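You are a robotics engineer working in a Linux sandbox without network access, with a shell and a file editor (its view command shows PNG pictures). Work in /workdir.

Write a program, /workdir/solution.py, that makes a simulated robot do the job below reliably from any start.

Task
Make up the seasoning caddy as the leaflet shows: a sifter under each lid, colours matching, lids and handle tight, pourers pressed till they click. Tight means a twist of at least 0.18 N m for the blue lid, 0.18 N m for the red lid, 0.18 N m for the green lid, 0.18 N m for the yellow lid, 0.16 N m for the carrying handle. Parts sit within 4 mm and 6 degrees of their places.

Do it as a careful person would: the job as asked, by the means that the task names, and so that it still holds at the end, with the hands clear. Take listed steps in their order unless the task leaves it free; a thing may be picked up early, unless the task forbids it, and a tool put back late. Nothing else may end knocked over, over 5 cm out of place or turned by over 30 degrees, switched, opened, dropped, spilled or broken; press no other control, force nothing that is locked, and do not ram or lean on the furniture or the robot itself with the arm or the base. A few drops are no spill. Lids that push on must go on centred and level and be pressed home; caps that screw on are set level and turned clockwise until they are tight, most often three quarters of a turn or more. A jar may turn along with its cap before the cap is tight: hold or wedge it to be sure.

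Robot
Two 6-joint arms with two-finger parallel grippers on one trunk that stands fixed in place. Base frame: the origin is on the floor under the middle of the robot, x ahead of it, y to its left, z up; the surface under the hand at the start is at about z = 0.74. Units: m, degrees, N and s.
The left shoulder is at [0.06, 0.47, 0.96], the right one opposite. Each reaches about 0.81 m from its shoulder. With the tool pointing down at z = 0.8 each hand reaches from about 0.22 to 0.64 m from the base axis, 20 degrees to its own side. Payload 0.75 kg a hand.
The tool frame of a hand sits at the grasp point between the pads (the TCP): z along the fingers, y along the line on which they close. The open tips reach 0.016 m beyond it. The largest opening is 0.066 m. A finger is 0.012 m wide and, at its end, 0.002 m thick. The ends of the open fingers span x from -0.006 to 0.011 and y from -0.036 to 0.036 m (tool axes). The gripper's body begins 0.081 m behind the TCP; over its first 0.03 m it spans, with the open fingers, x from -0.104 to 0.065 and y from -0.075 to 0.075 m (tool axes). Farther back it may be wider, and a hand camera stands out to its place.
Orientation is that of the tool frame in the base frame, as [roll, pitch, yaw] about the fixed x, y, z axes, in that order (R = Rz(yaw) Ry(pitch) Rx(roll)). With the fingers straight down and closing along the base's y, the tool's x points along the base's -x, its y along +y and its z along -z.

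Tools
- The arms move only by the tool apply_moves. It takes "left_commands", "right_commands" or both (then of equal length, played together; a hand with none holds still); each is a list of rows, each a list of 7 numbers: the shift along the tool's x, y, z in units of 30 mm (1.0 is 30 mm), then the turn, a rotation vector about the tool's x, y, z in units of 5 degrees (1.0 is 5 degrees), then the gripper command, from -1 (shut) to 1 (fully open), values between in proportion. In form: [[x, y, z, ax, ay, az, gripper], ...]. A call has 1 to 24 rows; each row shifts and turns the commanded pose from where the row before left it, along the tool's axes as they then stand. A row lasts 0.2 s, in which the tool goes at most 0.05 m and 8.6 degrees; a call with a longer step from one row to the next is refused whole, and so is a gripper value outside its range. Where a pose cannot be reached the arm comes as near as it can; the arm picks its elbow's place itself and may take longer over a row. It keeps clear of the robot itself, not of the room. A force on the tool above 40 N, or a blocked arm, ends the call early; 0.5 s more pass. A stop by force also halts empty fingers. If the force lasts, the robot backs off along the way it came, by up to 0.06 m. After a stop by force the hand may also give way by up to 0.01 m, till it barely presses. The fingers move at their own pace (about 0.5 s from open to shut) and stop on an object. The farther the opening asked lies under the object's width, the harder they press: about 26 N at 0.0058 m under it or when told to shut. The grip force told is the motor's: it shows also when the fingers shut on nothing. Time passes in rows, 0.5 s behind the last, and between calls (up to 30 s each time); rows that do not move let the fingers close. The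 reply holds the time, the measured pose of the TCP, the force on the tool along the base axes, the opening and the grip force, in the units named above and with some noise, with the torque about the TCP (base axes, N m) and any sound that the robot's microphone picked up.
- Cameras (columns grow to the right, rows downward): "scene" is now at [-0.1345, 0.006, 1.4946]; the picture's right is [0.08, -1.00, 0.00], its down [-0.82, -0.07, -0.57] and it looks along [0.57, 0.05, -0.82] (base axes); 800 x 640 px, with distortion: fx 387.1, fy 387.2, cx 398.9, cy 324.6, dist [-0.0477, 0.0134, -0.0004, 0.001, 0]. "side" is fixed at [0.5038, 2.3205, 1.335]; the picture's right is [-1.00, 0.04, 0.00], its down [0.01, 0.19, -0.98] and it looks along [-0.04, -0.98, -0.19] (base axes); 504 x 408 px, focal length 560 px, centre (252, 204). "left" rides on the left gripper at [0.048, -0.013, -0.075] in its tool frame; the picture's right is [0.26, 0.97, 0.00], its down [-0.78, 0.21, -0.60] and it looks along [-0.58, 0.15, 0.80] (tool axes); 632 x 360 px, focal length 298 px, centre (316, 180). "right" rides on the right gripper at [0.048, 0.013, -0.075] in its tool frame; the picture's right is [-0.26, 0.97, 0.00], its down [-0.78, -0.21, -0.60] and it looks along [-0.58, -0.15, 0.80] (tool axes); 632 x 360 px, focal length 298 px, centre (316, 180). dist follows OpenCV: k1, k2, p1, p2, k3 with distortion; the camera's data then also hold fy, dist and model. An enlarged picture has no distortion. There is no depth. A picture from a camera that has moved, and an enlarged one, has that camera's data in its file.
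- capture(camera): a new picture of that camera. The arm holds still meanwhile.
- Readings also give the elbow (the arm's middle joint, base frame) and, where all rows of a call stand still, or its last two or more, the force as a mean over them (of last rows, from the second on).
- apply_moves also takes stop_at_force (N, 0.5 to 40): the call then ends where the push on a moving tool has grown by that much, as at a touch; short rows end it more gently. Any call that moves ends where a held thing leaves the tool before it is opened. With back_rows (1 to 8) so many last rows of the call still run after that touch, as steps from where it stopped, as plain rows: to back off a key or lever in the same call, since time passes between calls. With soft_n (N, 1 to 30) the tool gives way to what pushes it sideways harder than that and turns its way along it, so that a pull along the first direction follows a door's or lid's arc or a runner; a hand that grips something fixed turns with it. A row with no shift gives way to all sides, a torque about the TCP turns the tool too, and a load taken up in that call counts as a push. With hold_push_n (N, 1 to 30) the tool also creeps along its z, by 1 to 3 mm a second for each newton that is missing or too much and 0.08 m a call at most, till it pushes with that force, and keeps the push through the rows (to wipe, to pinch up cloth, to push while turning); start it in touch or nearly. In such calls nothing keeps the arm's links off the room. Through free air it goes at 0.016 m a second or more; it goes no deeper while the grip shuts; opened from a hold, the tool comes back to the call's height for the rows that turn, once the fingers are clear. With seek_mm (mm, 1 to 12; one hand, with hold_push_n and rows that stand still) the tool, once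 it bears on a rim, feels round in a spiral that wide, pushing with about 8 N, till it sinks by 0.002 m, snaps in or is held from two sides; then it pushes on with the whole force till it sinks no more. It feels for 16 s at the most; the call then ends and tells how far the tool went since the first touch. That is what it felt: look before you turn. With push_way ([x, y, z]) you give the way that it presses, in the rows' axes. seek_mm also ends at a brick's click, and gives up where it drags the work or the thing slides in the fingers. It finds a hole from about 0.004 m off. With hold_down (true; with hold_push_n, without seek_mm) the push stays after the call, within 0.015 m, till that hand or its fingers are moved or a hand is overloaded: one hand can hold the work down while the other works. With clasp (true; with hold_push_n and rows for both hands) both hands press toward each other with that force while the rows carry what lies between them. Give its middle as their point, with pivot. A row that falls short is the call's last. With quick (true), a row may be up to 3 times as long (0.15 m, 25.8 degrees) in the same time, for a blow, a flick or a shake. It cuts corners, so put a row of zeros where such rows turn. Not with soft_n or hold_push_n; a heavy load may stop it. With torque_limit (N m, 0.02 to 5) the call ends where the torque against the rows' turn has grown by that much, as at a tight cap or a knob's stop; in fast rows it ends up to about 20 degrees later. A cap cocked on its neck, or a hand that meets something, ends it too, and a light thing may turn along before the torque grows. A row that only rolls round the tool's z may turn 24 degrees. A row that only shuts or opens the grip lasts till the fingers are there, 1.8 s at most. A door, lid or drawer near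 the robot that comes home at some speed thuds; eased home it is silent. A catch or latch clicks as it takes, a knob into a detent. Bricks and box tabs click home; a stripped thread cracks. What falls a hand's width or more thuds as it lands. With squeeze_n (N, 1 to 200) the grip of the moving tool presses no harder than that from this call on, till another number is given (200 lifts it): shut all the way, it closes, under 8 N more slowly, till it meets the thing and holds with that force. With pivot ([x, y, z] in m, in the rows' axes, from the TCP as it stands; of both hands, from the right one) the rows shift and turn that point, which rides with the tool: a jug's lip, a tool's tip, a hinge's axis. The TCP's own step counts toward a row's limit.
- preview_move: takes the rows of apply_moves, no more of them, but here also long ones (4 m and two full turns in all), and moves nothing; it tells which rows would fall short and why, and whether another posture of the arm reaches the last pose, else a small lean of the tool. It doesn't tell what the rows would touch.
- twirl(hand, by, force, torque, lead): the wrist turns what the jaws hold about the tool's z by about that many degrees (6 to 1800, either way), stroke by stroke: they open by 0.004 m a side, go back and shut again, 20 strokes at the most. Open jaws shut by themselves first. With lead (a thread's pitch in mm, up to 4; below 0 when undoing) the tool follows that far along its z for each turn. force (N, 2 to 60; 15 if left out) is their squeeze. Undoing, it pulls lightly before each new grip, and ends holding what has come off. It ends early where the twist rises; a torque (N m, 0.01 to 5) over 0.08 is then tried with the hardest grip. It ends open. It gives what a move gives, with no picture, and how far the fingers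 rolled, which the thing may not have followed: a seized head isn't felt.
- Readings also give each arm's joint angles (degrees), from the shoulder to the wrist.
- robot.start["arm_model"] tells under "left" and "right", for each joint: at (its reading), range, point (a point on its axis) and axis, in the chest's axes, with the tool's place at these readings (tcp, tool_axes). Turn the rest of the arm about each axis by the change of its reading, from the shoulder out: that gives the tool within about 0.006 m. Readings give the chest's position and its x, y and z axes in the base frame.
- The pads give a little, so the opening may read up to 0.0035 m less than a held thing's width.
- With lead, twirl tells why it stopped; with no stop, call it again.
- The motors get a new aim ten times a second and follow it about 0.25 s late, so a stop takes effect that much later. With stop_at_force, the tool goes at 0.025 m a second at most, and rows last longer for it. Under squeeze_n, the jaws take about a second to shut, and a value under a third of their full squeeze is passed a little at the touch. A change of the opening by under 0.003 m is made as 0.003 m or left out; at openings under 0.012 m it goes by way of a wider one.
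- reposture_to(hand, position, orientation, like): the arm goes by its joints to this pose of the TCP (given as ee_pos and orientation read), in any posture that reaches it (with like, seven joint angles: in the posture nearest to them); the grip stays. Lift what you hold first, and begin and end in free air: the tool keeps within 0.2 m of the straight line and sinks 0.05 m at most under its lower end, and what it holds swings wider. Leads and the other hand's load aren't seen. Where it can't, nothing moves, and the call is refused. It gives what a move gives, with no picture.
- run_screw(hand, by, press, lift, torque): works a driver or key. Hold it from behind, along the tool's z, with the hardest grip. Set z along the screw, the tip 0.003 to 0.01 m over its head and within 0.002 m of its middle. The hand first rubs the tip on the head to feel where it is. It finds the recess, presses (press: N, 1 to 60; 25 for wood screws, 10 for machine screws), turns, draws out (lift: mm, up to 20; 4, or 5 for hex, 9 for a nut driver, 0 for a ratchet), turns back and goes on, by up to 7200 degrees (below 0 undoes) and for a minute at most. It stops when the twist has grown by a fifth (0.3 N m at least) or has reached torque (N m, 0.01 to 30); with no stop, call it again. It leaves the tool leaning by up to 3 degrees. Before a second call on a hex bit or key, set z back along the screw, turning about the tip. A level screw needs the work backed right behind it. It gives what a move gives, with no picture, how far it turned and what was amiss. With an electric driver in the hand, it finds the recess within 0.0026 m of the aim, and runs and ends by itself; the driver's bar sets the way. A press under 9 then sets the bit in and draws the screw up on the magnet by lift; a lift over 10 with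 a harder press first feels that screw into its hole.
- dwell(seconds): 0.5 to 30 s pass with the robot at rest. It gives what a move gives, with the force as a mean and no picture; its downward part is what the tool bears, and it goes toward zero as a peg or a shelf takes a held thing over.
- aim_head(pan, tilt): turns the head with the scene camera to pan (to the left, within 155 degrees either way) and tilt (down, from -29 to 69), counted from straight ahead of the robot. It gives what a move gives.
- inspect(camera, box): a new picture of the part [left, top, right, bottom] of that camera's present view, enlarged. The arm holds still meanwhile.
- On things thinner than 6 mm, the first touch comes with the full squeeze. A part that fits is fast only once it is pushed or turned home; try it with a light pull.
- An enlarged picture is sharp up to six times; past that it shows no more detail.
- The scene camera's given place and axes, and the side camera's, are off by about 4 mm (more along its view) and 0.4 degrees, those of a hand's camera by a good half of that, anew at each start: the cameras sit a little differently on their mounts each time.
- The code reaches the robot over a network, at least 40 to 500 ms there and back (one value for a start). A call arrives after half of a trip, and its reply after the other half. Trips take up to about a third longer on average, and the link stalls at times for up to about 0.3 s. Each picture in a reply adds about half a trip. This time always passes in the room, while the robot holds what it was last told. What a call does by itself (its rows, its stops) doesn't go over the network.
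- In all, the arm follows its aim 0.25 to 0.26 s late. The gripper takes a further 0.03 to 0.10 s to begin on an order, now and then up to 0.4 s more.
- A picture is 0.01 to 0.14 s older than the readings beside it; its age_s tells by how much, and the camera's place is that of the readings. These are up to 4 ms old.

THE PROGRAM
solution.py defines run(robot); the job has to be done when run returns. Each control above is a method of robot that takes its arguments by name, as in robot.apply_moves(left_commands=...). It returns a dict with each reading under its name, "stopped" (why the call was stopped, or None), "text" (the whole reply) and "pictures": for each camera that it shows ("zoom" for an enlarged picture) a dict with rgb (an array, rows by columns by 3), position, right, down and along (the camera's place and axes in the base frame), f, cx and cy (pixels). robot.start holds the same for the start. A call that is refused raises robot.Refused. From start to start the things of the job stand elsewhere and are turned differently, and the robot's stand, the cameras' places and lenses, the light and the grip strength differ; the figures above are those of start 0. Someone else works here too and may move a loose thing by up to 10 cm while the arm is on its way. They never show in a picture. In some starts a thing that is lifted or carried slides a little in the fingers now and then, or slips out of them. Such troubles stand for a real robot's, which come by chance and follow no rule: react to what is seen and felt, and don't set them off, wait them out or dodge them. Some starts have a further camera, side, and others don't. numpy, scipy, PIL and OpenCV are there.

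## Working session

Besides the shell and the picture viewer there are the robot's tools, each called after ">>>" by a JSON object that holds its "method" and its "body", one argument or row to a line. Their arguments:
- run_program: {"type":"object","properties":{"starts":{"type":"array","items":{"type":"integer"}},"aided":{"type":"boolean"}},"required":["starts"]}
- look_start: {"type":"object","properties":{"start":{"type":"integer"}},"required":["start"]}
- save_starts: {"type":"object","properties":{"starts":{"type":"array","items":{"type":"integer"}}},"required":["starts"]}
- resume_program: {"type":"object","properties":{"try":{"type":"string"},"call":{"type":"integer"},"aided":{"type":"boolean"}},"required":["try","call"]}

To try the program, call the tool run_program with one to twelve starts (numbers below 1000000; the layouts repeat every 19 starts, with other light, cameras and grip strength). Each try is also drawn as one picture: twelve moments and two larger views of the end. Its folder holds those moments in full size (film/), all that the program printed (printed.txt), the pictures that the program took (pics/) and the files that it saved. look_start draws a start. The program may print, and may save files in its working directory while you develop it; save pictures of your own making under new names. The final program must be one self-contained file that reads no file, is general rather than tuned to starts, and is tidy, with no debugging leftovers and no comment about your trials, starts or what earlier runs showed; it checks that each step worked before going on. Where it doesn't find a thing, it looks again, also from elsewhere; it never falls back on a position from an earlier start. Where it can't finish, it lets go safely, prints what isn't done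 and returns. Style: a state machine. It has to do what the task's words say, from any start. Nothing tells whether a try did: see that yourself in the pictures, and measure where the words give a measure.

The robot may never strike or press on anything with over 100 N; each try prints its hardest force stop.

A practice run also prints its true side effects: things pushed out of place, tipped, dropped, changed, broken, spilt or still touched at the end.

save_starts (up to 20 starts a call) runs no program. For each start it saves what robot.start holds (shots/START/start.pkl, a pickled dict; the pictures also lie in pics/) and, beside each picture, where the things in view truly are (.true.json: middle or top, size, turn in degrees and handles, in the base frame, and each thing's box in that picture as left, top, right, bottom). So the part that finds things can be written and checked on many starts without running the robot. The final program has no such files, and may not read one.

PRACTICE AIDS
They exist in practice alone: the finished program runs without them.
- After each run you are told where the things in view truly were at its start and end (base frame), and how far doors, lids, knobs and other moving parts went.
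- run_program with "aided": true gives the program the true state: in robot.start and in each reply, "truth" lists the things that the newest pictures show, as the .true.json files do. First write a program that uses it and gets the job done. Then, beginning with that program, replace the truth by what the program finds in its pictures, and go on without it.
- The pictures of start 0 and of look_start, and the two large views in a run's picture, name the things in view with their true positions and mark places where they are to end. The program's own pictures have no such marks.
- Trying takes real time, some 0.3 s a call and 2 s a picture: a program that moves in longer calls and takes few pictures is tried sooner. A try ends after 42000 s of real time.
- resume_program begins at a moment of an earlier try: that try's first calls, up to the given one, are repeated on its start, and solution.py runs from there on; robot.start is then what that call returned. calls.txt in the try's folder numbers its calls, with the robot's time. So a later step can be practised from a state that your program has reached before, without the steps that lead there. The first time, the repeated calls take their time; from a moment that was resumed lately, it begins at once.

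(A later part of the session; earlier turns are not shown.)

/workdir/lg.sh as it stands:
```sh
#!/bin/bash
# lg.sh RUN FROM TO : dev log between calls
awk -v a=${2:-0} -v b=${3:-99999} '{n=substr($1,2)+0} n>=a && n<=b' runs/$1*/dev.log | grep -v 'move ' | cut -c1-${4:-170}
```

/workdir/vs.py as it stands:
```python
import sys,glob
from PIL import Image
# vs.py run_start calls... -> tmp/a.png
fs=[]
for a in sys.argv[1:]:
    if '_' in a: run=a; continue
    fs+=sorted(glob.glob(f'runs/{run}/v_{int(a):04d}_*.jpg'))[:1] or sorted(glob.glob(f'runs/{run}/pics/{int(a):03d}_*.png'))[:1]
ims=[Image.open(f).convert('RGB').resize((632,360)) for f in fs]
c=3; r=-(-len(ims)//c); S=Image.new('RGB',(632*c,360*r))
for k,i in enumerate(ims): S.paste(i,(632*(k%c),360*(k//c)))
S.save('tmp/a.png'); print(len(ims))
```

```bash
cd /workdir && ./lg.sh 058_start64 0 115 150 | head -8; ./lg.sh 058_start59 1040 1130 160 | grep -v "checkpoint\|stack moved"; python3 vs.py 058_start59 1049 1071 1093 1102 >/dev/null; ls runs/058_start59/v_1[01]*
```

```text
[13 14s]   caddy scene True [ 0.05 -0.   -0.  ] [494.78  28.84  74.81]
[52 112s] TROUBLE set_up blue jar the right hand's views of the caddy do not agree
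[52 112s] checkpoint recover blue jar 218MB
[64 116s]   caddy scene True [ 0.04 -0.   -0.  ] [494.78  28.83  74.81]
[106 224s]   caddy scene True [0. 0. 0.] [494.78  28.84  74.81]
[1041 1931s]   seated holder l20 [-0.58  0.01  0.67] [-0.76  0.42] plain 0.61 
[1046 1939s]   caddy scene True [-0.02  0.02  0.  ] [390.41  81.08 348.73]
[1049 1947s]   refind handle [-0.37  1.3   2.15] turn 0 plain 0.71 
[1057 1956s] TEXT ['stopped in row 4 (right hand): the held thing left the tool; the commanded pose is now the measured one']
[1057 1956s] TROUBLE place handle the right hand was stopped: stopped in row 4 (right hand): the held thing left the tool; the commanded pose is now the measure
[1058 1957s]     ease Fz 0.4 twists []
[1068 1969s]   caddy scene True [0. 0. 0.] [390.41  81.08 348.74]
[1071 1978s]   refind handle [1.14 0.74 0.7 ] turn 0 plain 0.69 
[1079 1991s] TEXT ['stopped in row 1 (right hand): the held thing left the tool; the commanded pose is now the measured one']
[1079 1991s] TROUBLE place handle the right hand was stopped: stopped in row 1 (right hand): the held thing left the tool; the commanded pose is now the measure
[1080 1992s]     ease Fz 1.7 twists []
[1089 2003s]   caddy scene True [ 0. -0. -0.] [390.41  81.08 348.73]
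[1092 2012s]   refind handle [ 2.53 -1.45  0.77] turn 2 plain 0.72 
[1100 2032s]   load handle shift [-0.27  0.37 -0.38] axis [0.07 0.01 0.19] clar 0.65 w 32.6 ang -70  True
[1102 2033s]   load handle shift [-0.02  0.02 -0.08] axis [ 0.01 -0.01  0.03] clar 0.63 w 32.6 ang -70  True
[1106 2038s]     ease Fz 4.1 twists []
[1108 2039s]   load handle shift [-0.32  0.38 -0.92] axis [ 0.13 -0.17  0.37] clar 0.63 w 32.6 ang -70  True
[1112 2043s]   seated handle r-70 [ 0.04  0.02 -0.32] [0.08 0.  ] plain 0.67 
[1118 2062s]   seated handle l0 [-0.43  0.66  0.11] [ 0.04 -0.12] plain 0.61 
[1118 2062s]   turn left tilt 0 x45 open 50 to go 5.1 9.0
runs/058_start59/v_1001_seated.jpg
runs/058_start59/v_1014_seated.jpg
runs/058_start59/v_1022_refind.jpg
runs/058_start59/v_1029_load.jpg
runs/058_start59/v_1031_load.jpg
runs/058_start59/v_1037_load.jpg
runs/058_start59/v_1041_seated.jpg
runs/058_start59/v_1049_refind.jpg
runs/058_start59/v_1071_refind.jpg
runs/058_start59/v_1092_refind.jpg
runs/058_start59/v_1100_load.jpg
runs/058_start59/v_1102_load.jpg
runs/058_start59/v_1108_load.jpg
runs/058_start59/v_1112_seated.jpg
runs/058_start59/v_1118_seated.jpg
```

View /workdir/tmp/a.png

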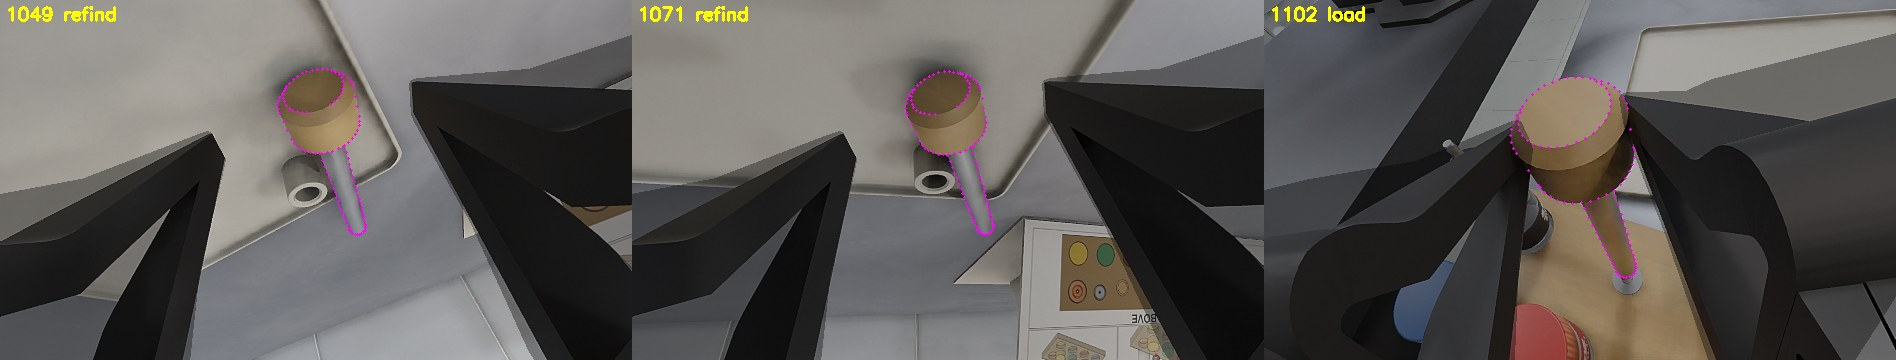

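```bash
cd /workdir && wc -l src/* && cat build.py && ls exp
```

```text
    25 src/00_head.py
    93 src/10_geom.py
   243 src/20_arm.py
   246 src/30_view.py
   139 src/40_caddy.py
   289 src/45_parts.py
   314 src/50_hand.py
   153 src/55_world.py
   373 src/60_plan.py
   149 src/70_eye.py
   516 src/80_job.py
  2540 total
import sys,glob
src=''.join(open(f).read() for f in sorted(glob.glob('/workdir/src/*.py')))
for f in sys.argv[1:]: src+='\n\n'+open(f).read()
open('/workdir/solution.py','w').write(src.rstrip()+'\n')
compile(src,'solution.py','exec')
base.py
dev.py
drops.py
e1.py
e10.py
e11.py
e12.py
e13.py
e14.py
e15.py
e16.py
e2.py
e20.py
e21.py
e22.py
e23.py
e24.py
e3.py
e4.py
e5.py
e6.py
e7.py
e8.py
e9.py
full.py
ins.py
launch.py
prim.py
resume.py
vandal.py
```

```bash
cd /workdir && cat src/00_head* src/10_geom* src/20_arm*
```

```text
"""Makes up the seasoning caddy in the order of its leaflet.

Lengths are in metres and angles in radians unless a name says otherwise.
"""
import contextlib
import copy
import functools
import itertools
from collections import Counter, namedtuple

import cv2
import numpy as np
from scipy.sparse import csgraph, csr_matrix
from scipy.spatial import cKDTree
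from scipy.spatial.transform import Rotation

DEG = np.pi / 180
UP = np.array([0.0, 0.0, 1.0])
TABLE = 0.74


class Trouble(Exception):
    """A step did not work out; the message says what was seen or felt."""


# ---------------------------------------------------------------- geometry

def rot_x(a):
    c, s = np.cos(a), np.sin(a)
    return np.array([[1.0, 0, 0], [0, c, -s], [0, s, c]])


def rot_y(a):
    c, s = np.cos(a), np.sin(a)
    return np.array([[c, 0, s], [0, 1.0, 0], [-s, 0, c]])


def rot_z(a):
    c, s = np.cos(a), np.sin(a)
    return np.array([[c, -s, 0], [s, c, 0], [0, 0, 1.0]])


def rot(vector):
    return cv2.Rodrigues(np.asarray(vector, float))[0]


def rot_vector(R):
    return Rotation.from_matrix(R).as_rotvec()


def norm(v):
    return np.linalg.norm(v, axis=-1)


def unit(v):
    v = np.asarray(v, float)
    return v / np.maximum(norm(v), 1e-12)[..., None]


def wrap(a):
    return (a + np.pi) % (2 * np.pi) - np.pi


def bearing(v):
    return np.arctan2(v[1], v[0])


def heading(a):
    """Level unit vectors at the bearings a."""
    a = np.asarray(a, float)
    return np.stack([np.cos(a), np.sin(a), 0 * a], -1)


def at_height(p, z):
    return np.array([p[0], p[1], z])


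def between(a, b):
    """The smallest rotation that turns direction a into direction b."""
    axis = np.cross(a, b)
    return rot(unit(axis) * np.arctan2(norm(axis), np.dot(a, b)))


def angle_between(a, b):
    return np.arctan2(norm(np.cross(a, b)), np.dot(a, b))


def alike(a, b):
    """Whether two sets of axes are less than 30 degrees apart."""
    return np.trace(a @ b.T) > 1 + 2 * np.cos(30 * DEG)


def hand_axes(yaw, tilt=0.0):
    """Fingers down and leaning by tilt toward the bearing yaw, the hand's camera on the other side."""
    return rot_z(yaw) @ rot_y(np.pi - tilt)


def gauss_newton(residual, x, steps=3, scale=None):
    """Least squares; with scale, its first residuals are weighted down beyond that size.

    residual(x) returns (measured residuals, prior residuals). Returns x and its information matrix.
    """
    x = np.array(x, float)
    for _ in range(steps):
        data, prior = residual(x)
        r = np.concatenate([data, prior])
        J = np.stack([(np.concatenate(residual(x + 1e-6 * e)) - r) / 1e-6 for e in np.eye(len(x))], 1)
        step = np.zeros(len(x))
        for _ in range(4 if scale else 1):
            w = np.ones(len(r))
            if scale:
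                w[:len(data)] = 1 / (1 + ((r + J @ step)[:len(data)] / scale) ** 2)
            info = J.T @ (J * w[:, None]) + 1e-9 * np.eye(len(x))
            step = -np.linalg.solve(info, J.T @ (w * r))
        x += step
    return x, info


# ---------------------------------------------------------------- arms

UPPER_ARM = np.array([0.05955, 0.0, 0.3])
FOREARM = 0.3
TOOL = 0.1996
OPEN = 0.066
# The readings hold only while the elbow stays well bent.
JOINT_LOW = np.array([-170, -100, 35, -150, -100, -171]) * DEG
JOINT_HIGH = np.array([170, 69, 165, 150, 121, 171]) * DEG
LEAST_BEND = 10 * DEG
WRIST_DOWN, WRIST_UP = np.array([[0, 0, 0, 0, 1.0, 0], [0, 0, 0, 0, -1.0, 0]])
STIFFNESS = np.array([70.0, 146.0, 140.0, 25.0, 35.0, 18.0])
FRICTION_PLAY = np.array([0.22, 0.70, 0.42, 0.12, 0.18, 0.35]) * DEG
STILL = np.array([0.04, 0.05, 0.08, 0.1, 0.1, 0.2]) * DEG
# Calibration: five joint offsets, shift and turn of the base, shift and turn of the camera.
CALIBRATION_SPREAD = np.concatenate([np.array([1, 1, 5, 4, 4]) * DEG, [0.01] * 3, np.array([0.5, 0.5, 2]) * DEG,
                                     [0.003] * 3, [0.3 * DEG] * 3])


def chain(q):
    """TCP, tool axes, joint points and joint axes, from the shoulder, for the joint angles q."""
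    waist = rot_z(q[0])
    upper = waist @ rot_y(q[1])
    fore = upper @ rot_y(q[2])
    elbow = upper @ UPPER_ARM
    wrist = elbow + FOREARM * fore[:, 2]
    rolled = fore @ rot_z(q[3])
    R = rolled @ rot_y(q[4]) @ rot_z(q[5])
    points = np.array([0 * elbow, 0 * elbow, elbow, wrist, wrist, wrist])
    axes = np.array([UP, waist[:, 1], waist[:, 1], fore[:, 2], rolled[:, 1], R[:, 2]])
    return wrist + TOOL * R[:, 2], R, points, axes


def inverse(p, R, near):
    """Joint angles for a pose from the shoulder, with the wrist bent and rolled as in near; None if out of reach."""
    wrist = p - TOOL * R[:, 2]
    upper, bend = norm(UPPER_ARM), np.arctan2(UPPER_ARM[0], UPPER_ARM[2])
    c = (wrist @ wrist - upper ** 2 - FOREARM ** 2) / (2 * upper * FOREARM)
    if abs(c) > 1:
        return None
    e = np.arccos(c)
    waist = bearing(wrist)
    shoulder = (np.arctan2(norm(wrist[:2]), wrist[2]) - bend
                - np.arctan2(FOREARM * np.sin(e), upper + FOREARM * np.cos(e)))
    M = (rot_z(waist) @ rot_y(shoulder + e + bend)).T @ R
    way = 1.0 if near[4] > 0 else -1.0
    return np.array([waist, shoulder, e + bend, np.arctan2(way * M[1, 2], way * M[0, 2]),
                     way * np.arccos(np.clip(M[2, 2], -1, 1)),
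                     near[5] + wrap(np.arctan2(way * M[2, 1], -way * M[2, 0]) - near[5])])


def wrench_torques(q, force, torque=(0, 0, 0)):
    """The joint torques with which the tool exerts this force and torque at the TCP."""
    p, _, points, axes = chain(q)
    return np.cross(axes, p - points) @ np.asarray(force, float) + axes @ np.asarray(torque, float)


def sag(q):
    """How far each motor's aim must lead its joint to bear the arm's weight."""
    _, R, points, axes = chain(q)
    upper, fore, tool = (axes @ np.cross(v, 9.81 * UP) for v in (points[2], points[3] - points[2], R[:, 2]))
    return np.array([0, 0.2 * upper[1] + 0.225 * fore[1] - 0.2, 0.2 * fore[2], 0.07 * tool[3], 0.025 * tool[4], 0]) * DEG


class Arm:
    """One arm: its calibrated kinematics, and moves that make up for its soft, rubbing joints."""

    def __init__(self, robot, name):
        self.robot, self.name = robot, name
        self.side = 1.0 if name == "right" else -1.0
        model = robot.start["arm_model"][name]
        self.shoulder = np.array(robot.start["chest position"]) + model["point"][1]
        self.calibration = np.zeros(len(CALIBRATION_SPREAD))
        self.lens = np.array([0.0477, 0.0126 * self.side, -0.0752])
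        along = unit([-0.5769, -0.1528 * self.side, 0.8024])
        right = unit(np.cross(along, -UP))
        self.lens_axes = np.stack([right, np.cross(along, right), along], 1) * [-1, -1, 1]
        self.opening = OPEN
        self.heard_click = False
        self.play = np.stack([0 * FRICTION_PLAY, FRICTION_PLAY], 1)
        self.play_spread = np.tile(np.eye(2) * (0.12 * DEG) ** 2, (6, 1, 1))
        self.read(robot.start)
        self.aim = self.q + sag(self.q)

    # -- kinematics

    def read(self, reply):
        get = lambda key: np.array(reply[f"{self.name}_{key}"], float)
        angles = get("joint angles")[[0, 1, 3, 4, 5, 6]] * DEG * [self.side, 1, 1, self.side, 1, self.side]
        # The TCP's reading is finer than the rounded joint readings, so it sharpens them.
        p, _, points, axes = chain(angles)
        J = np.cross(axes, p - points).T
        self.q = angles + J.T @ np.linalg.solve(J @ J.T + 0.01 * np.eye(3), get("ee_pos") - self.shoulder - p)
        self.width, self.grip_force = float(get("grip_width")), float(get("grip_force"))
        self.force, self.torque = get("force"), get("ft_torque")
        self.heard_click |= "snap" in reply["text"]

    def pose(self, q=None, calibration=None):
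        """Where the TCP truly is at the joint readings q, and its axes."""
        c = self.calibration if calibration is None else calibration
        p, R = chain((self.q if q is None else q) + np.r_[0, c[:5]])[:2]
        base = rot(c[8:11])
        return self.shoulder + c[5:8] + base @ p, base @ R

    def mount(self, calibration=None):
        """The camera's place and axes in the tool frame."""
        c = self.calibration if calibration is None else calibration
        return self.lens + c[11:14], self.lens_axes @ rot(c[14:17])

    def camera(self, q=None, calibration=None):
        p, R = self.pose(q, calibration)
        lens, axes = self.mount(calibration)
        return p + R @ lens, R @ axes

    def solve(self, p, R, near=WRIST_DOWN, margin=0.0):
        """The joint readings that put the TCP truly at this pose, the wrist as in near; or None."""
        c = self.calibration
        base = rot(c[8:11])
        q = inverse(base.T @ (p - self.shoulder - c[5:8]), base.T @ R, near + np.r_[0, c[:5]])
        if q is None:
            return None
        q -= np.r_[0, c[:5]]
        within = np.all(q > JOINT_LOW + margin) and np.all(q < JOINT_HIGH - margin)
        return q if within and abs(q[4]) > LEAST_BEND + margin else None

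    def path(self, poses, start=None):
        """Joint readings along a list of poses, or None if one is out of reach."""
        qs = [self.q if start is None else start]
        for p, R in poses:
            qs.append(self.solve(p, R, qs[-1]))
            if qs[-1] is None:
                return None
        return qs[1:]

    # -- moves

    def lead(self, q, force=(0, 0, 0), torque=(0, 0, 0)):
        """How far the aims lead the joints, friction apart, when the tool exerts this force and torque."""
        return sag(q) + wrench_torques(q, force, torque) / STIFFNESS

    def send(self, aims, openings=None, **options):
        """Runs the motors' aims through these joint angles, a row each."""
        rows, ends = [], []
        last = self.aim
        for k, aim in enumerate(aims):
            (p0, R0), (p1, R1) = chain(last)[:2], chain(aim)[:2]
            turn = max(norm(rot_vector(R0.T @ R1)), np.abs(aim - last).max() / 2)
            parts = int(max(1, np.ceil(norm(p1 - p0) / 0.045), np.ceil(turn / (8 * DEG))))
            if openings is not None:
                self.opening = openings[k]
            for q in np.linspace(last, aim, parts + 1)[1:]:
                p1, R1 = chain(q)[:2]
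                rows.append([*(R0.T @ (p1 - p0) / 0.03), *(rot_vector(R0.T @ R1) / (5 * DEG)),
                             np.clip(2 * self.opening / OPEN - 1, -1, 1)])
                ends.append(q)
                p0, R0 = p1, R1
            last = aim
        for k in range(0, len(rows), 24):
            commands = {f"{self.name}_commands": np.array(rows[k:k + 24]).tolist()}
            reply = self.robot.apply_moves(**commands, **options)
            self.read(reply)
            self.aim = ends[k:k + 24][-1]
            if reply["stopped"]:
                self.find_aim()
                return reply["stopped"]
            if "leant on" in reply["text"]:
                return "it leant on something"
        return None

    def find_aim(self):
        """Works out the motors' aims from the force reading, after a call was cut short."""
        _, _, points, axes = chain(self.q)
        torques = np.r_[np.cross(axes[:3], points[3] - points[:3]) @ self.force, axes[3:] @ self.torque]
        self.aim = self.q + sag(self.q) - torques / STIFFNESS

    def follow(self, qs, force=(0, 0, 0), torque=(0, 0, 0), free=True, **options):
        """Moves through the joint readings qs, a row each. Returns why it was stopped, or None."""
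        aims, first, last = [], self.q, self.q
            ahead = qs[min(k + 1, len(qs) - 1)] - last
            moving = np.abs(ahead) > STILL
            way = np.sign(ahead) * moving if k == 0 else np.where(moving, np.sign(ahead), way)
            aims.append(q + self.lead(q, force, torque) + self.play[:, 0] + way * self.play[:, 1])
            last = np.where(moving, q, last)
        stopped = self.send(aims, **options)
        if free and not stopped:
            self.learn_play(way * (way * (self.q - first) > 0.12 * DEG))
        return stopped

    def learn_play(self, way):
        """Learns from the joints that have just slid how far their aims must lead: a bias, and friction."""
        self.play_spread[:, 0, 0] += (0.05 * DEG) ** 2
        for j in np.nonzero(way)[0]:
            h, spread = np.array([1.0, way[j]]), self.play_spread[j]
            surprise = (self.aim - self.q - self.lead(self.q))[j] - h @ self.play[j]
            gain = spread @ h / (h @ spread @ h + (0.15 * DEG) ** 2)
            self.play[j] += gain * np.clip(surprise, -0.5 * DEG, 0.5 * DEG)
            self.play_spread[j] = spread - np.outer(gain, h @ spread)

    def line(self, p, R=None, step=0.03, turn=6 * DEG):
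        """Joint readings along a straight, eased move to this pose, or None."""
        p0, R0 = self.pose()
        vector = np.zeros(3) if R is None else rot_vector(R @ R0.T)
        count = int(max(1, np.ceil(1.3 * norm(p - p0) / step), np.ceil(1.3 * norm(vector) / turn)))
        return self.path([(p0 + s * (p - p0), rot(s * vector) @ R0) for s in eased(count)])

    def sparing_waist(self, q, point):
        """Joint readings that put a point of the tool where q does, but spare the waist a step too fine for it."""
        step = q[0] - self.q[0]
        if abs(step) > 0.4 * DEG:
            return q
        _, _, points, axes = chain(q)
        J = np.vstack([np.cross(axes, point - self.shoulder - points).T, 0.05 * axes.T])
        return q + step * np.r_[-1, np.linalg.lstsq(J[:, 1:], J[:, 0], rcond=None)[0]]

    def swing(self, q):
        """Goes to the joint readings q by the joints, through free air."""
        return self.follow(joint_steps(self.q, q))

    def restart(self, q):
        """Goes to q by an absolute order, after which the motors' aims are known exactly."""
        aim = q + self.lead(q)
        p, R = chain(aim)[:2]
        like = np.insert(aim * [self.side, 1, 1, self.side, 1, self.side], 2, 0) / DEG
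        self.read(self.robot.reposture_to(
            hand=self.name, position=(p + self.shoulder).tolist(), like=like.tolist(),
            orientation=Rotation.from_matrix(R).as_euler("xyz", degrees=True).tolist()))
        self.aim = aim

    def grip(self, opening, **options):
        return self.send([self.aim], [opening], **options)


def eased(count):
    """Shares of a move after each of its rows, slower at both ends."""
    s = np.linspace(0, 1, count + 1)[1:]
    return s - 0.6 * np.sin(2 * np.pi * s) / (2 * np.pi) if count > 2 else s


def joint_steps(a, b):
    """Joint readings along an eased move from a to b, a row each."""
    rows = max(norm(chain(b)[0] - chain(a)[0]) / 0.027, np.abs(b - a).max() / (5 * DEG))
    return [a + s * (b - a) for s in eased(int(np.ceil(rows)))]
```

```bash
cd /workdir && cat src/80_job*
```

```text
# ---------------------------------------------------------------- the job

PITCH = {"lid": 0.003, "handle": 0.00125}
# In N m: the twist that counts as tight, and what at least is allowed for the friction in the wrist.
TIGHT, LEAST_IDLE_TWIST = 0.18, 0.15
# Downward pushes in N: to seat a part, to keep a jar from turning along, and to make a pourer click.
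SEATING_PUSH = 4.0
SCREW_PUSHES = (9.0, 13.0)
PRESS_PUSHES = (0, 6, 12, 16, 19, 22, 24, 26, 28, 30, 32)
# Where a part is tried again when it has met the rim of its seat.
RETRY_OFFSETS = [np.zeros(3), np.zeros(3), *(0.0013 * heading(np.array([0, 180, 90, 270]) * DEG))]
# How far above its home a cap that has come tight may seem to stand; higher up, it has jammed on its thread.
HOME_TOLERANCE = 0.003
ATTEMPTS = 8


class Job:
    """The state machine. Each state is a method that does its work and returns the next state."""

    def __init__(self, robot):
        self.robot = robot
        self.hands = [Hand(robot, side) for side in SIDES]
        self.eye = Eye(robot)
        self.world = None
        self.steps = list(ASSEMBLY)
        self.source = self.stance = self.seen_near = None
        self.slides = self.searches = 0
        self.failures = Counter()
        self.shaken = False

    def run(self, state):
        while state:
            try:
                state = state()
            except (Trouble, self.robot.Refused) as trouble:
                print(f"{self.doing()}: {trouble}")
                state = self.recover

    def doing(self):
        return step_name(*self.steps[0]) if self.steps else "clearing the hands"

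    # -- moves that mind the room

    def other(self, hand):
        return self.hands[hand is self.hands[0]]

    def carrier(self):
        return next(hand for hand in self.hands if hand.held)

    def upper_first(self):
        return sorted(self.hands, key=lambda hand: -hand.pose()[0][2])

    def travel(self, hand, q, opening=None):
        """Takes a hand over everything to these joint readings."""
        hand.opening = opening or hand.opening
        other = self.other(hand)
        route = None if q is None else plan_route(hand, Relief(self.world), hand.q, q, max(hand.opening, hand.width),
                                                  other.points(other.q, other.width))
        if route is None:
            raise Trouble(f"no free way for the {hand.name} hand")
        hand.run([q for a, b in itertools.pairwise(route) for q in joint_steps(a, b)])

    def hover(self, stance, point, height):
        """Takes the open hand at least this high over a stance, and returns its view of a point there."""
        self.travel(stance.hand, viewpoint(Relief(self.world), stance, point, height), OPEN)
        return stance.hand.look()

    def descend(self, stance, p, R, height):
        """Takes a hand to this height over a pose near a stance, and straight down to that pose."""
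        hand = stance.hand
        q = hand.solve(p, R, stance.q)
        self.travel(hand, q if q is None else raised(hand, q, p[2] + height), None if hand.held else stance.opening)
        hand.move(p + 0.02 * UP, R)
        hand.settle(p, R)

    def reach(self, stance, part):
        """Takes the open hand down round a part that lies a little off where a stance expects it."""
        self.descend(stance, grasp_point(part, stance.grasp, stance.R), stance.R, clearance(part, stance))

    def park(self, *hands):
        for hand in hands or self.upper_first():
            if not hand.parked():
                self.travel(hand, hand.rest)
                hand.restart(hand.rest)

    # -- looks at the caddy

    def see_caddy(self, hand, view):
        """Brings the caddy's pose up to date from a hand's view. Returns whether it has stayed where it was."""
        last, other = self.world.caddy, self.other(hand)
        covering = ([hand.carried()] if hand.held else []) + ([] if other.parked() else [other])
        if not follow_caddy(self.world, view, covering):
            raise Trouble(f"the {hand.name} camera does not make out the caddy")
        return norm(self.world.caddy.p - last.p) + 0.15 * abs(wrap(self.world.caddy.yaw - last.yaw)) < 0.008

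    def see_work(self, hand):
        """Looks at the part in a hand and at its seat. Returns whether both have stayed where they were."""
        view = hand.look()
        steady = [hand.see_load(view), self.see_caddy(hand, view)]
        follow_stack(self.world, view.without([hand.carried()]), self.steps[0][1])
        return all(steady)

    def see_seated(self, stance):
        """Hovers over a stance, and returns the part of the present step as the camera sees it on its seat; or None."""
        part, site = self.steps[0]
        top, seat = self.world.on_caddy(part.kind, site), SEATS[part.kind]
        view = self.hover(stance, top.mark, clearance(top, stance))
        if not self.see_caddy(stance.hand, view):
            raise Trouble("the caddy has moved")
        view = view.without(self.world.before(top, view.p))
        fits = [fit_part([view], self.world.seat(part, site, height), np.diag([0.0015, 0.0015, 0.003]),
                         np.diag([1, 1, 0]) * DEG, (0.004, 0.003, 0.002, 0.001, 0.001))[0]
                for height in np.arange(seat.home, seat.rest + 0.007, 0.003)]
        found = max(fits, key=lambda fit: fit.plainness(view) - 5 * abs(fit.p[2] - top.p[2]))
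        return found if found.plainness(view) > PLAIN else None

    def sight_top(self, stance):
        """Hovers over a stance, and returns the part of the present step upright where the camera sees it."""
        top = self.see_seated(stance)
        if top is None:
            raise Trouble("it is not seen on its seat")
        top = top.pointing(UP)
        self.world.fit(top, self.steps[0][1])
        return top

    def to_go(self, part):
        """How far the part of the present step stands above its home."""
        return part.p[2] - self.world.caddy.site(self.steps[0][1], SEATS[part.kind].home)[2]

    # -- states: getting ready

    def set_up(self):
        """Takes stock of the table, and calibrates each hand on the caddy."""
        for hand in self.hands:
            hand.swing(hand.rest)
            hand.restart(hand.rest)
        world = self.eye.first_survey()
        self.eye.survey(world, SIDES)
        for hand in self.hands:
            hand.calibrate(world.caddy)
        self.world = world
        return self.survey

    def survey(self):
        self.park()
        if not self.steps:
            return self.finish
        part, site = self.steps[0]
        self.eye.survey(self.world, SIDES if self.world.missing else [USUAL_SIDE[part.kind]])
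        return self.slide

    def slide(self):
        """Draws the caddy to where both hands can work on it."""
        part, site = self.steps[0]
        path = plan_slide(self.world) if self.slides < 8 else None
        hand, pinch, count = plan_pinch(self.world, self.hands, path) if path else (None, None, 0)
        if hand is None:
            return self.check if (part.kind, site) in self.world.fitted else self.fetch
        self.slides += 1
        wall = pinch[0]
        p, R = pinch_pose(path[0], *pinch)
        stance = Stance(0, hand, None, p, R, hand.solve(p, R), wall.width + 0.016)
        if not self.see_caddy(hand, self.hover(stance, p, 0.04)):
            raise Trouble("the caddy has moved")
        self.descend(stance, *pinch_pose(self.world.caddy, *pinch), 0.04)
        hand.close_on(wall.width)
        hand.run(hand.path([pinch_pose(caddy, *pinch) for caddy in path[1:count]]), free=False)
        hand.release(stance.opening)
        self.world.caddy = path[count - 1]
        hand.rise(0.04)
        return self.survey

    # -- states: bringing a part

    def candidates(self):
        """The loose parts that would do for the present step."""
        wanted = self.steps[0][0]
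        return [part for part in self.world.loose if (part.kind, part.colour) == (wanted.kind, wanted.colour)]

    def target(self):
        part, site = self.steps[0]
        return self.world.seat(part, site, SEATS[part.kind].rest)

    def search(self):
        """Looks all over the table for a part that has not been seen standing, and that may have fallen."""
        part = self.steps[0][0]
        for view, spot, reach in self.search_views():
            for wanted in (part, Fallen(part.kind, part.colour)):
                find_missing(self.world, view, [wanted], spot, reach)
                if self.candidates():
                    self.park()
                    return self.fetch
        self.world.doubtful = []
        raise Trouble("it is nowhere to be seen")

    def search_views(self):
        """Views with the spot and the reach to search in each: every other time the scene camera's, then the hands'."""
        self.searches += 1
        if self.searches % 2:
            yield from ((view, spot, 0.25) for view, spot in self.eye.areas(self.world, SIDES).values())
        for hand in self.hands:
            for spot, q in plan_lookouts(self.world, hand, (self.searches % 3 - 1) * 60 * DEG):
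                self.travel(hand, q, OPEN)
                yield hand.look(), spot, 0.16
            self.park()

    def fetch(self):
        """Picks the part up so that the same hand can seat it."""
        if not self.candidates():
            return self.search
        site = self.steps[0][1]
        under = self.world.stack(site)
        if self.shaken and under and all(norm((part.p - under[-1].p)[:2]) > 0.035 for part in self.candidates()):
            # After a failure, what the part goes on is checked once more.
            self.steps.insert(0, (under[-1], site))
            return self.check
        plans = [(plan_transfer(self.hands, Relief(self.world, [part]), part, self.target(), GRIPS[part.kind]), part)
                 for part in self.candidates() if not part.fallen]
        plans = [(*plan, part) for plan, part in plans if plan]
        if not plans:
            return self.relay
        _, stance, _, part = min(plans, key=lambda plan: plan[0])
        return self.place if self.pick(part, stance) else self.fetch

    def relay(self):
        """Moves the part to a spot from which a hand can seat it; stands it up again if it has fallen."""
        for nudge, part in itertools.product((0, 0.006, 0.012), self.candidates()):
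            relief = Relief(self.world, [part])
            relief.pare(part.middle, nudge)
            plan = plan_relay(self.world, self.hands, relief, part, self.target())
            if plan:
                _, pick, drop, spot = plan
                if not self.pick(part, pick):
                    return self.fetch
                if part.fallen:
                    pick.hand.see_load(pick.hand.look())
                self.set_down(drop, spot)
                return self.survey
        # What no hand can take may be a look-alike, so the next search passes it over.
        self.world.doubtful += self.candidates()
        self.world.loose = [part for part in self.world.loose if part not in self.world.doubtful]
        raise Trouble("no hand can bring it")

    def pick(self, part, stance):
        """Takes a part up. False if, seen from near by, it lies so differently that it needs a new plan."""
        hand = stance.hand
        self.park(self.other(hand))
        view = self.hover(stance, part.mark, clearance(part, stance))
        self.world.loose.remove(part)
        found = refind(self.world, view, part, 0.009, doubt=any(part.kind in step for step in self.failures))
        if found is None:
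            raise Trouble(f"the {hand.name} camera does not see it where it was")
        if angle_between(part.axis, found.axis) > (25 if part is self.seen_near else 8) * DEG:
            self.world.loose.append(found)
            if part is self.seen_near:
                raise Trouble("two looks at it do not agree")
            self.seen_near = found
            return False
        stance = stance._replace(R=between(part.axis, found.axis) @ stance.R)
        self.reach(stance, found)
        p = grasp_point(found, stance.grasp, stance.R)
        if hand.pose()[0][2] > p[2] + 0.002:
            # A fingertip stands on a tray's rim, and comes off it as the fingers draw in.
            hand.grip(width_at(part, stance.grasp.height) + 0.002)
            hand.settle(p, stance.R)
        hand.take(found, stance.grasp)
        self.source = found
        hand.rise(0.04)
        hand.check_load()
        return True

    def set_down(self, stance, part):
        """Sets what a hand holds down in the pose of this part, and lets go."""
        hand = stance.hand
        self.descend(stance, *hand.placing(part.p, stance.R, part.axis), 0.035)
        hand.release(stance.opening)
        self.world.loose.append(part)
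        hand.rise(clearance(part, stance))

    def put_away(self, hand):
        """Sets what a hand holds down on a bare spot near by, or else where it came from."""
        relief = Relief(self.world)
        spots = itertools.islice(free_spots(self.world, relief, hand.held, (hand.pose()[0] + self.source.p) / 2), 40)
        options = [(stance, spot) for spot in [*spots, self.source] for stance in stances(hand, relief, spot, hand.grasp, 0.035)[:1]]
        if not options:
            raise Trouble(f"the {hand.name} hand finds no place for the {hand.held}")
        self.set_down(*min(options, key=lambda option: option[0].cost))

    def place(self):
        """Sets the held part into its seat and lets go. Where it meets the rim, it is lifted and tried again."""
        hand, (part, site) = self.carrier(), self.steps[0]
        for offset in RETRY_OFFSETS:
            stance = self.line_up(hand)
            if self.insert(hand, stance.R, offset):
                break
        else:
            raise Trouble("it does not go into its seat")
        seated = hand.carried()
        hand.release(stance.opening)
        self.world.fit(part.posed(at_height(seated.mark, self.target().p[2])), site)
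        hand.rise(clearance(seated, stance))
        self.stance = stance
        return self.check

    def over_seat(self, hand, near, height, offset=0):
        """The tool pose nearest to the axes `near` that holds the part upright at this height in or over its seat."""
        return hand.placing(self.world.seat(*self.steps[0], height).p + offset, near)

    def line_up(self, hand):
        """Holds the part just over its seat, and returns the stance in which to lower it."""
        entry = SEATS[hand.held.kind].entry
        for _ in range(5):
            options = stances(hand, Relief(self.world), self.target(), hand.grasp, 0.03)
            if not options:
                raise Trouble(f"the {hand.name} hand cannot reach its seat")
            stance = min(options, key=lambda stance: stance.cost + 0.2 * norm(stance.q - hand.q))
            self.travel(hand, hand.solve(*self.over_seat(hand, stance.R, entry + 0.016), stance.q))
            if self.see_work(hand):
                hand.move(*self.over_seat(hand, stance.R, entry + 0.008))
                if self.see_work(hand):
                    return stance
        raise Trouble("things keep moving")

    def insert(self, hand, near, offset):
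        """Lowers the held part into its seat. If it does not go in, lifts it again and returns False."""
        seat = SEATS[hand.held.kind]

        def pose(height):
            return self.over_seat(hand, near, height, offset)

        def is_down():
            part = hand.carried()
            off = part.p - self.target().p
            return off[2] < 0.4 * (seat.entry - seat.rest) and norm(off[:2]) < 0.007 and part.axis[2] > np.cos(8 * DEG)

        hand.settle(*pose(seat.entry + 0.004))
        above = pose(seat.entry + 0.014)
        hand.move(*pose(seat.rest - 0.002), step=0.005, free=False)
        if not is_down():
            hand.move(*pose(seat.rest - 0.002), force=-SEATING_PUSH * UP, free=False)
        hand.ease()
        hand.see_load(hand.look())
        if is_down():
            return True
        hand.move(*above, free=False)
        return False

    def check(self):
        """Looks whether the part sits in its seat, if need be from several sides."""
        part, site = self.steps[0]
        found = None
        for stance in itertools.islice(self.viewing_stances(), 3):
            self.park(self.other(stance.hand))
            found, target = self.see_seated(stance) or found, self.target()
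            if found and norm((found.p - target.p)[:2]) < 0.003 and found.p[2] < target.p[2] + 0.003 \
                    and found.axis[2] > np.cos(5 * DEG):
                self.world.fit(part.posed(at_height(found.p, min(found.p[2], target.p[2]))), site)
                self.world.align(site, found.mark)
                return {"lid": self.screw, "handle": self.screw, "pourer": self.press}.get(part.kind, self.step_done)
        del self.world.fitted[part.kind, site]
        self.world.loose += [found] if found else []
        raise Trouble("it does not sit in its seat")

    def viewing_stances(self):
        """The stance in which the part was set in, if the hand is still there; then others, each unlike those before."""
        part, site = self.steps[0]
        used = [self.stance] if self.stance and not self.stance.hand.parked() else []
        yield from used
        for stance in plan_pick(self.hands, self.at_site(), self.world.on_caddy(part.kind, site), GRIPS[part.kind]):
            if not any(alike(stance.R, other.R) for other in used):
                used.append(stance)
                yield stance

    # -- states: fastening a part

    def at_site(self):
        """The relief without the parts at the present step's site."""
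        return Relief(self.world, [key for key in self.world.fitted if key[1] == self.steps[0][1]])

    def screw(self):
        """Runs a lid or the handle down its thread. The handle comes tight so, as the caddy holds against it."""
        part, site = self.steps[0]
        run = plan_stroke(self.hands, self.at_site(), self.world.on_caddy(part.kind, site))
        if run is None:
            raise Trouble("no hand can turn it")
        self.park(self.other(run[0].hand))
        cap = self.sight_top(run[0])
        for push in SCREW_PUSHES:
            tight = self.turn(run, cap, push, feel=part.kind == "handle")
            cap = self.sight_top(run[0])
            if part.kind == "lid" and self.to_go(cap) < 0.002:
                break
            if tight and self.to_go(cap) < HOME_TOLERANCE:
                return self.step_done
        if part.kind == "handle":
            raise Trouble("it does not come tight")
        return self.tighten

    def tighten(self):
        """One hand holds a jar while the other twists its lid tight."""
        site = self.steps[0][1]
        jar, lid = self.world.on_caddy("jar", site), self.world.on_caddy("lid", site)
        plan = plan_tightening(self.hands, self.at_site(), jar, lid)
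        if plan is None:
            raise Trouble("the hands cannot both reach it")
        _, hold, run = plan
        holder, turner = hold.hand, run[0].hand
        self.park(turner)
        self.reach(hold, jar.posed(at_height(self.sight_top(hold).p, jar.p[2])))
        holder.close_on(width_at(jar, hold.grasp.height))
        holding = holder.q
        tight = self.turn(run, self.sight_top(run[0]), SEATING_PUSH, feel=True)
        self.park(turner)
        holder.run([holding], free=False)
        holder.release(hold.opening)
        holder.rise(clearance(lid, hold))
        if not tight or self.to_go(self.sight_top(hold)) > HOME_TOLERANCE:
            raise Trouble("it does not come tight")
        return self.step_done

    def turn(self, run, cap, push, feel):
        """Turns a cap home, stroke by stroke, and takes the hand off. With feel, returns whether it came tight."""
        hand = run[0].hand
        self.reach(run[0], cap)
        hand.run(hand.path([(grasp_point(cap, stance.grasp, stance.R), stance.R) for stance in run[1:5]]))
        limit = max(hand.twist(), LEAST_IDLE_TWIST) + TIGHT if feel else None
        sinking, over = PITCH[cap.kind] * swept(run) / (2 * np.pi), 0
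        for _ in np.arange(0, max(self.to_go(cap), 0) + (0.0015 if feel else 0.0005), sinking):
            over += hand.stroke(run, cap, push, limit)
            cap = cap.shifted(-np.clip(self.to_go(cap), 0, sinking) * UP)
            if over >= 2:
                break
        self.world.fit(cap, self.steps[0][1])
        hand.rise(clearance(cap, run[0]))
        return over >= 2

    def press(self):
        """Presses a pourer by its collar, with a fingertip on each side of its spout, till it clicks."""
        if any(hand.heard_click for hand in self.hands):
            return self.step_done
        part, site = self.steps[0]
        options = plan_pick(self.hands, self.at_site(), self.world.on_caddy(part.kind, site), PRESS)
        if not options:
            raise Trouble("no hand can press it")
        stance = options[0]
        hand, R = stance.hand, stance.R
        self.park(self.other(hand))
        pourer = self.sight_top(stance)
        # Leaning fingers bear with a corner of their tips.
        p = grasp_point(pourer, stance.grasp, R) - 0.004 * min(stance.grasp.angle / (15 * DEG), 1) * R[:, 0]
        self.descend(stance._replace(opening=0.014), p + 0.004 * UP, R, 0.035)
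        for push in PRESS_PUSHES:
            hand.run([hand.solve(p, R, stance.q)], force=-push * UP, free=False)
            if hand.heard_click:
                break
        hand.move(p + 0.01 * UP, R, free=False)
        hand.rise(0.025)
        if not hand.heard_click:
            raise Trouble("it does not click")
        self.sight_top(stance)
        return self.step_done

    def step_done(self):
        print(f"{self.doing()}: done")
        self.steps.pop(0)
        self.searches, self.shaken, self.world.doubtful = 0, False, []
        for hand in self.hands:
            hand.mishaps, hand.heard_click = [], False
        return self.survey

    # -- states: trouble, and the end

    def recover(self):
        """Takes the hands off the work after a failure, and puts back what they hold."""
        self.failures[self.doing()] += 1
        failures, self.shaken = self.failures[self.doing()], True
        if failures > ATTEMPTS + 2:
            return self.give_up
        for hand in self.upper_first() if self.world else []:
            if hand.held and not hand.has_load():
                if norm((hand.carried().p - self.target().p)[:2]) < 0.02:
                    # It may have dropped into its seat, which is checked next.
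                    self.world.fit(self.target(), self.steps[0][1])
                hand.held = None
            if not hand.parked():
                hand.mishaps.append(hand.pose()[1])
                hand.withdraw()
            if hand.held:
                self.put_away(hand)
            self.park(hand)
            hand.restart(hand.rest)
        if failures >= ATTEMPTS:
            return self.give_up
        return self.survey if self.world else self.set_up

    def give_up(self):
        """Lowers whatever a hand still holds onto what lies under it, lets go, and tells what is left."""
        for hand in self.hands:
            with contextlib.suppress(Trouble, self.robot.Refused):
                if hand.held:
                    points = hand.points(hand.q, hand.width)
                    hand.move(hand.pose()[0] - np.min(points[:, 2] - Relief(self.world).under(points, 0.002)) * UP, step=0.012)
                    hand.held = None
                if not hand.parked():
                    hand.withdraw()
        print("Not done:", ", ".join(step_name(*step) for step in self.steps) or "clearing the hands")

    def finish(self):
        print("The caddy is made up.")


def run(robot):
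    job = Job(robot)
    job.run(job.set_up)
```

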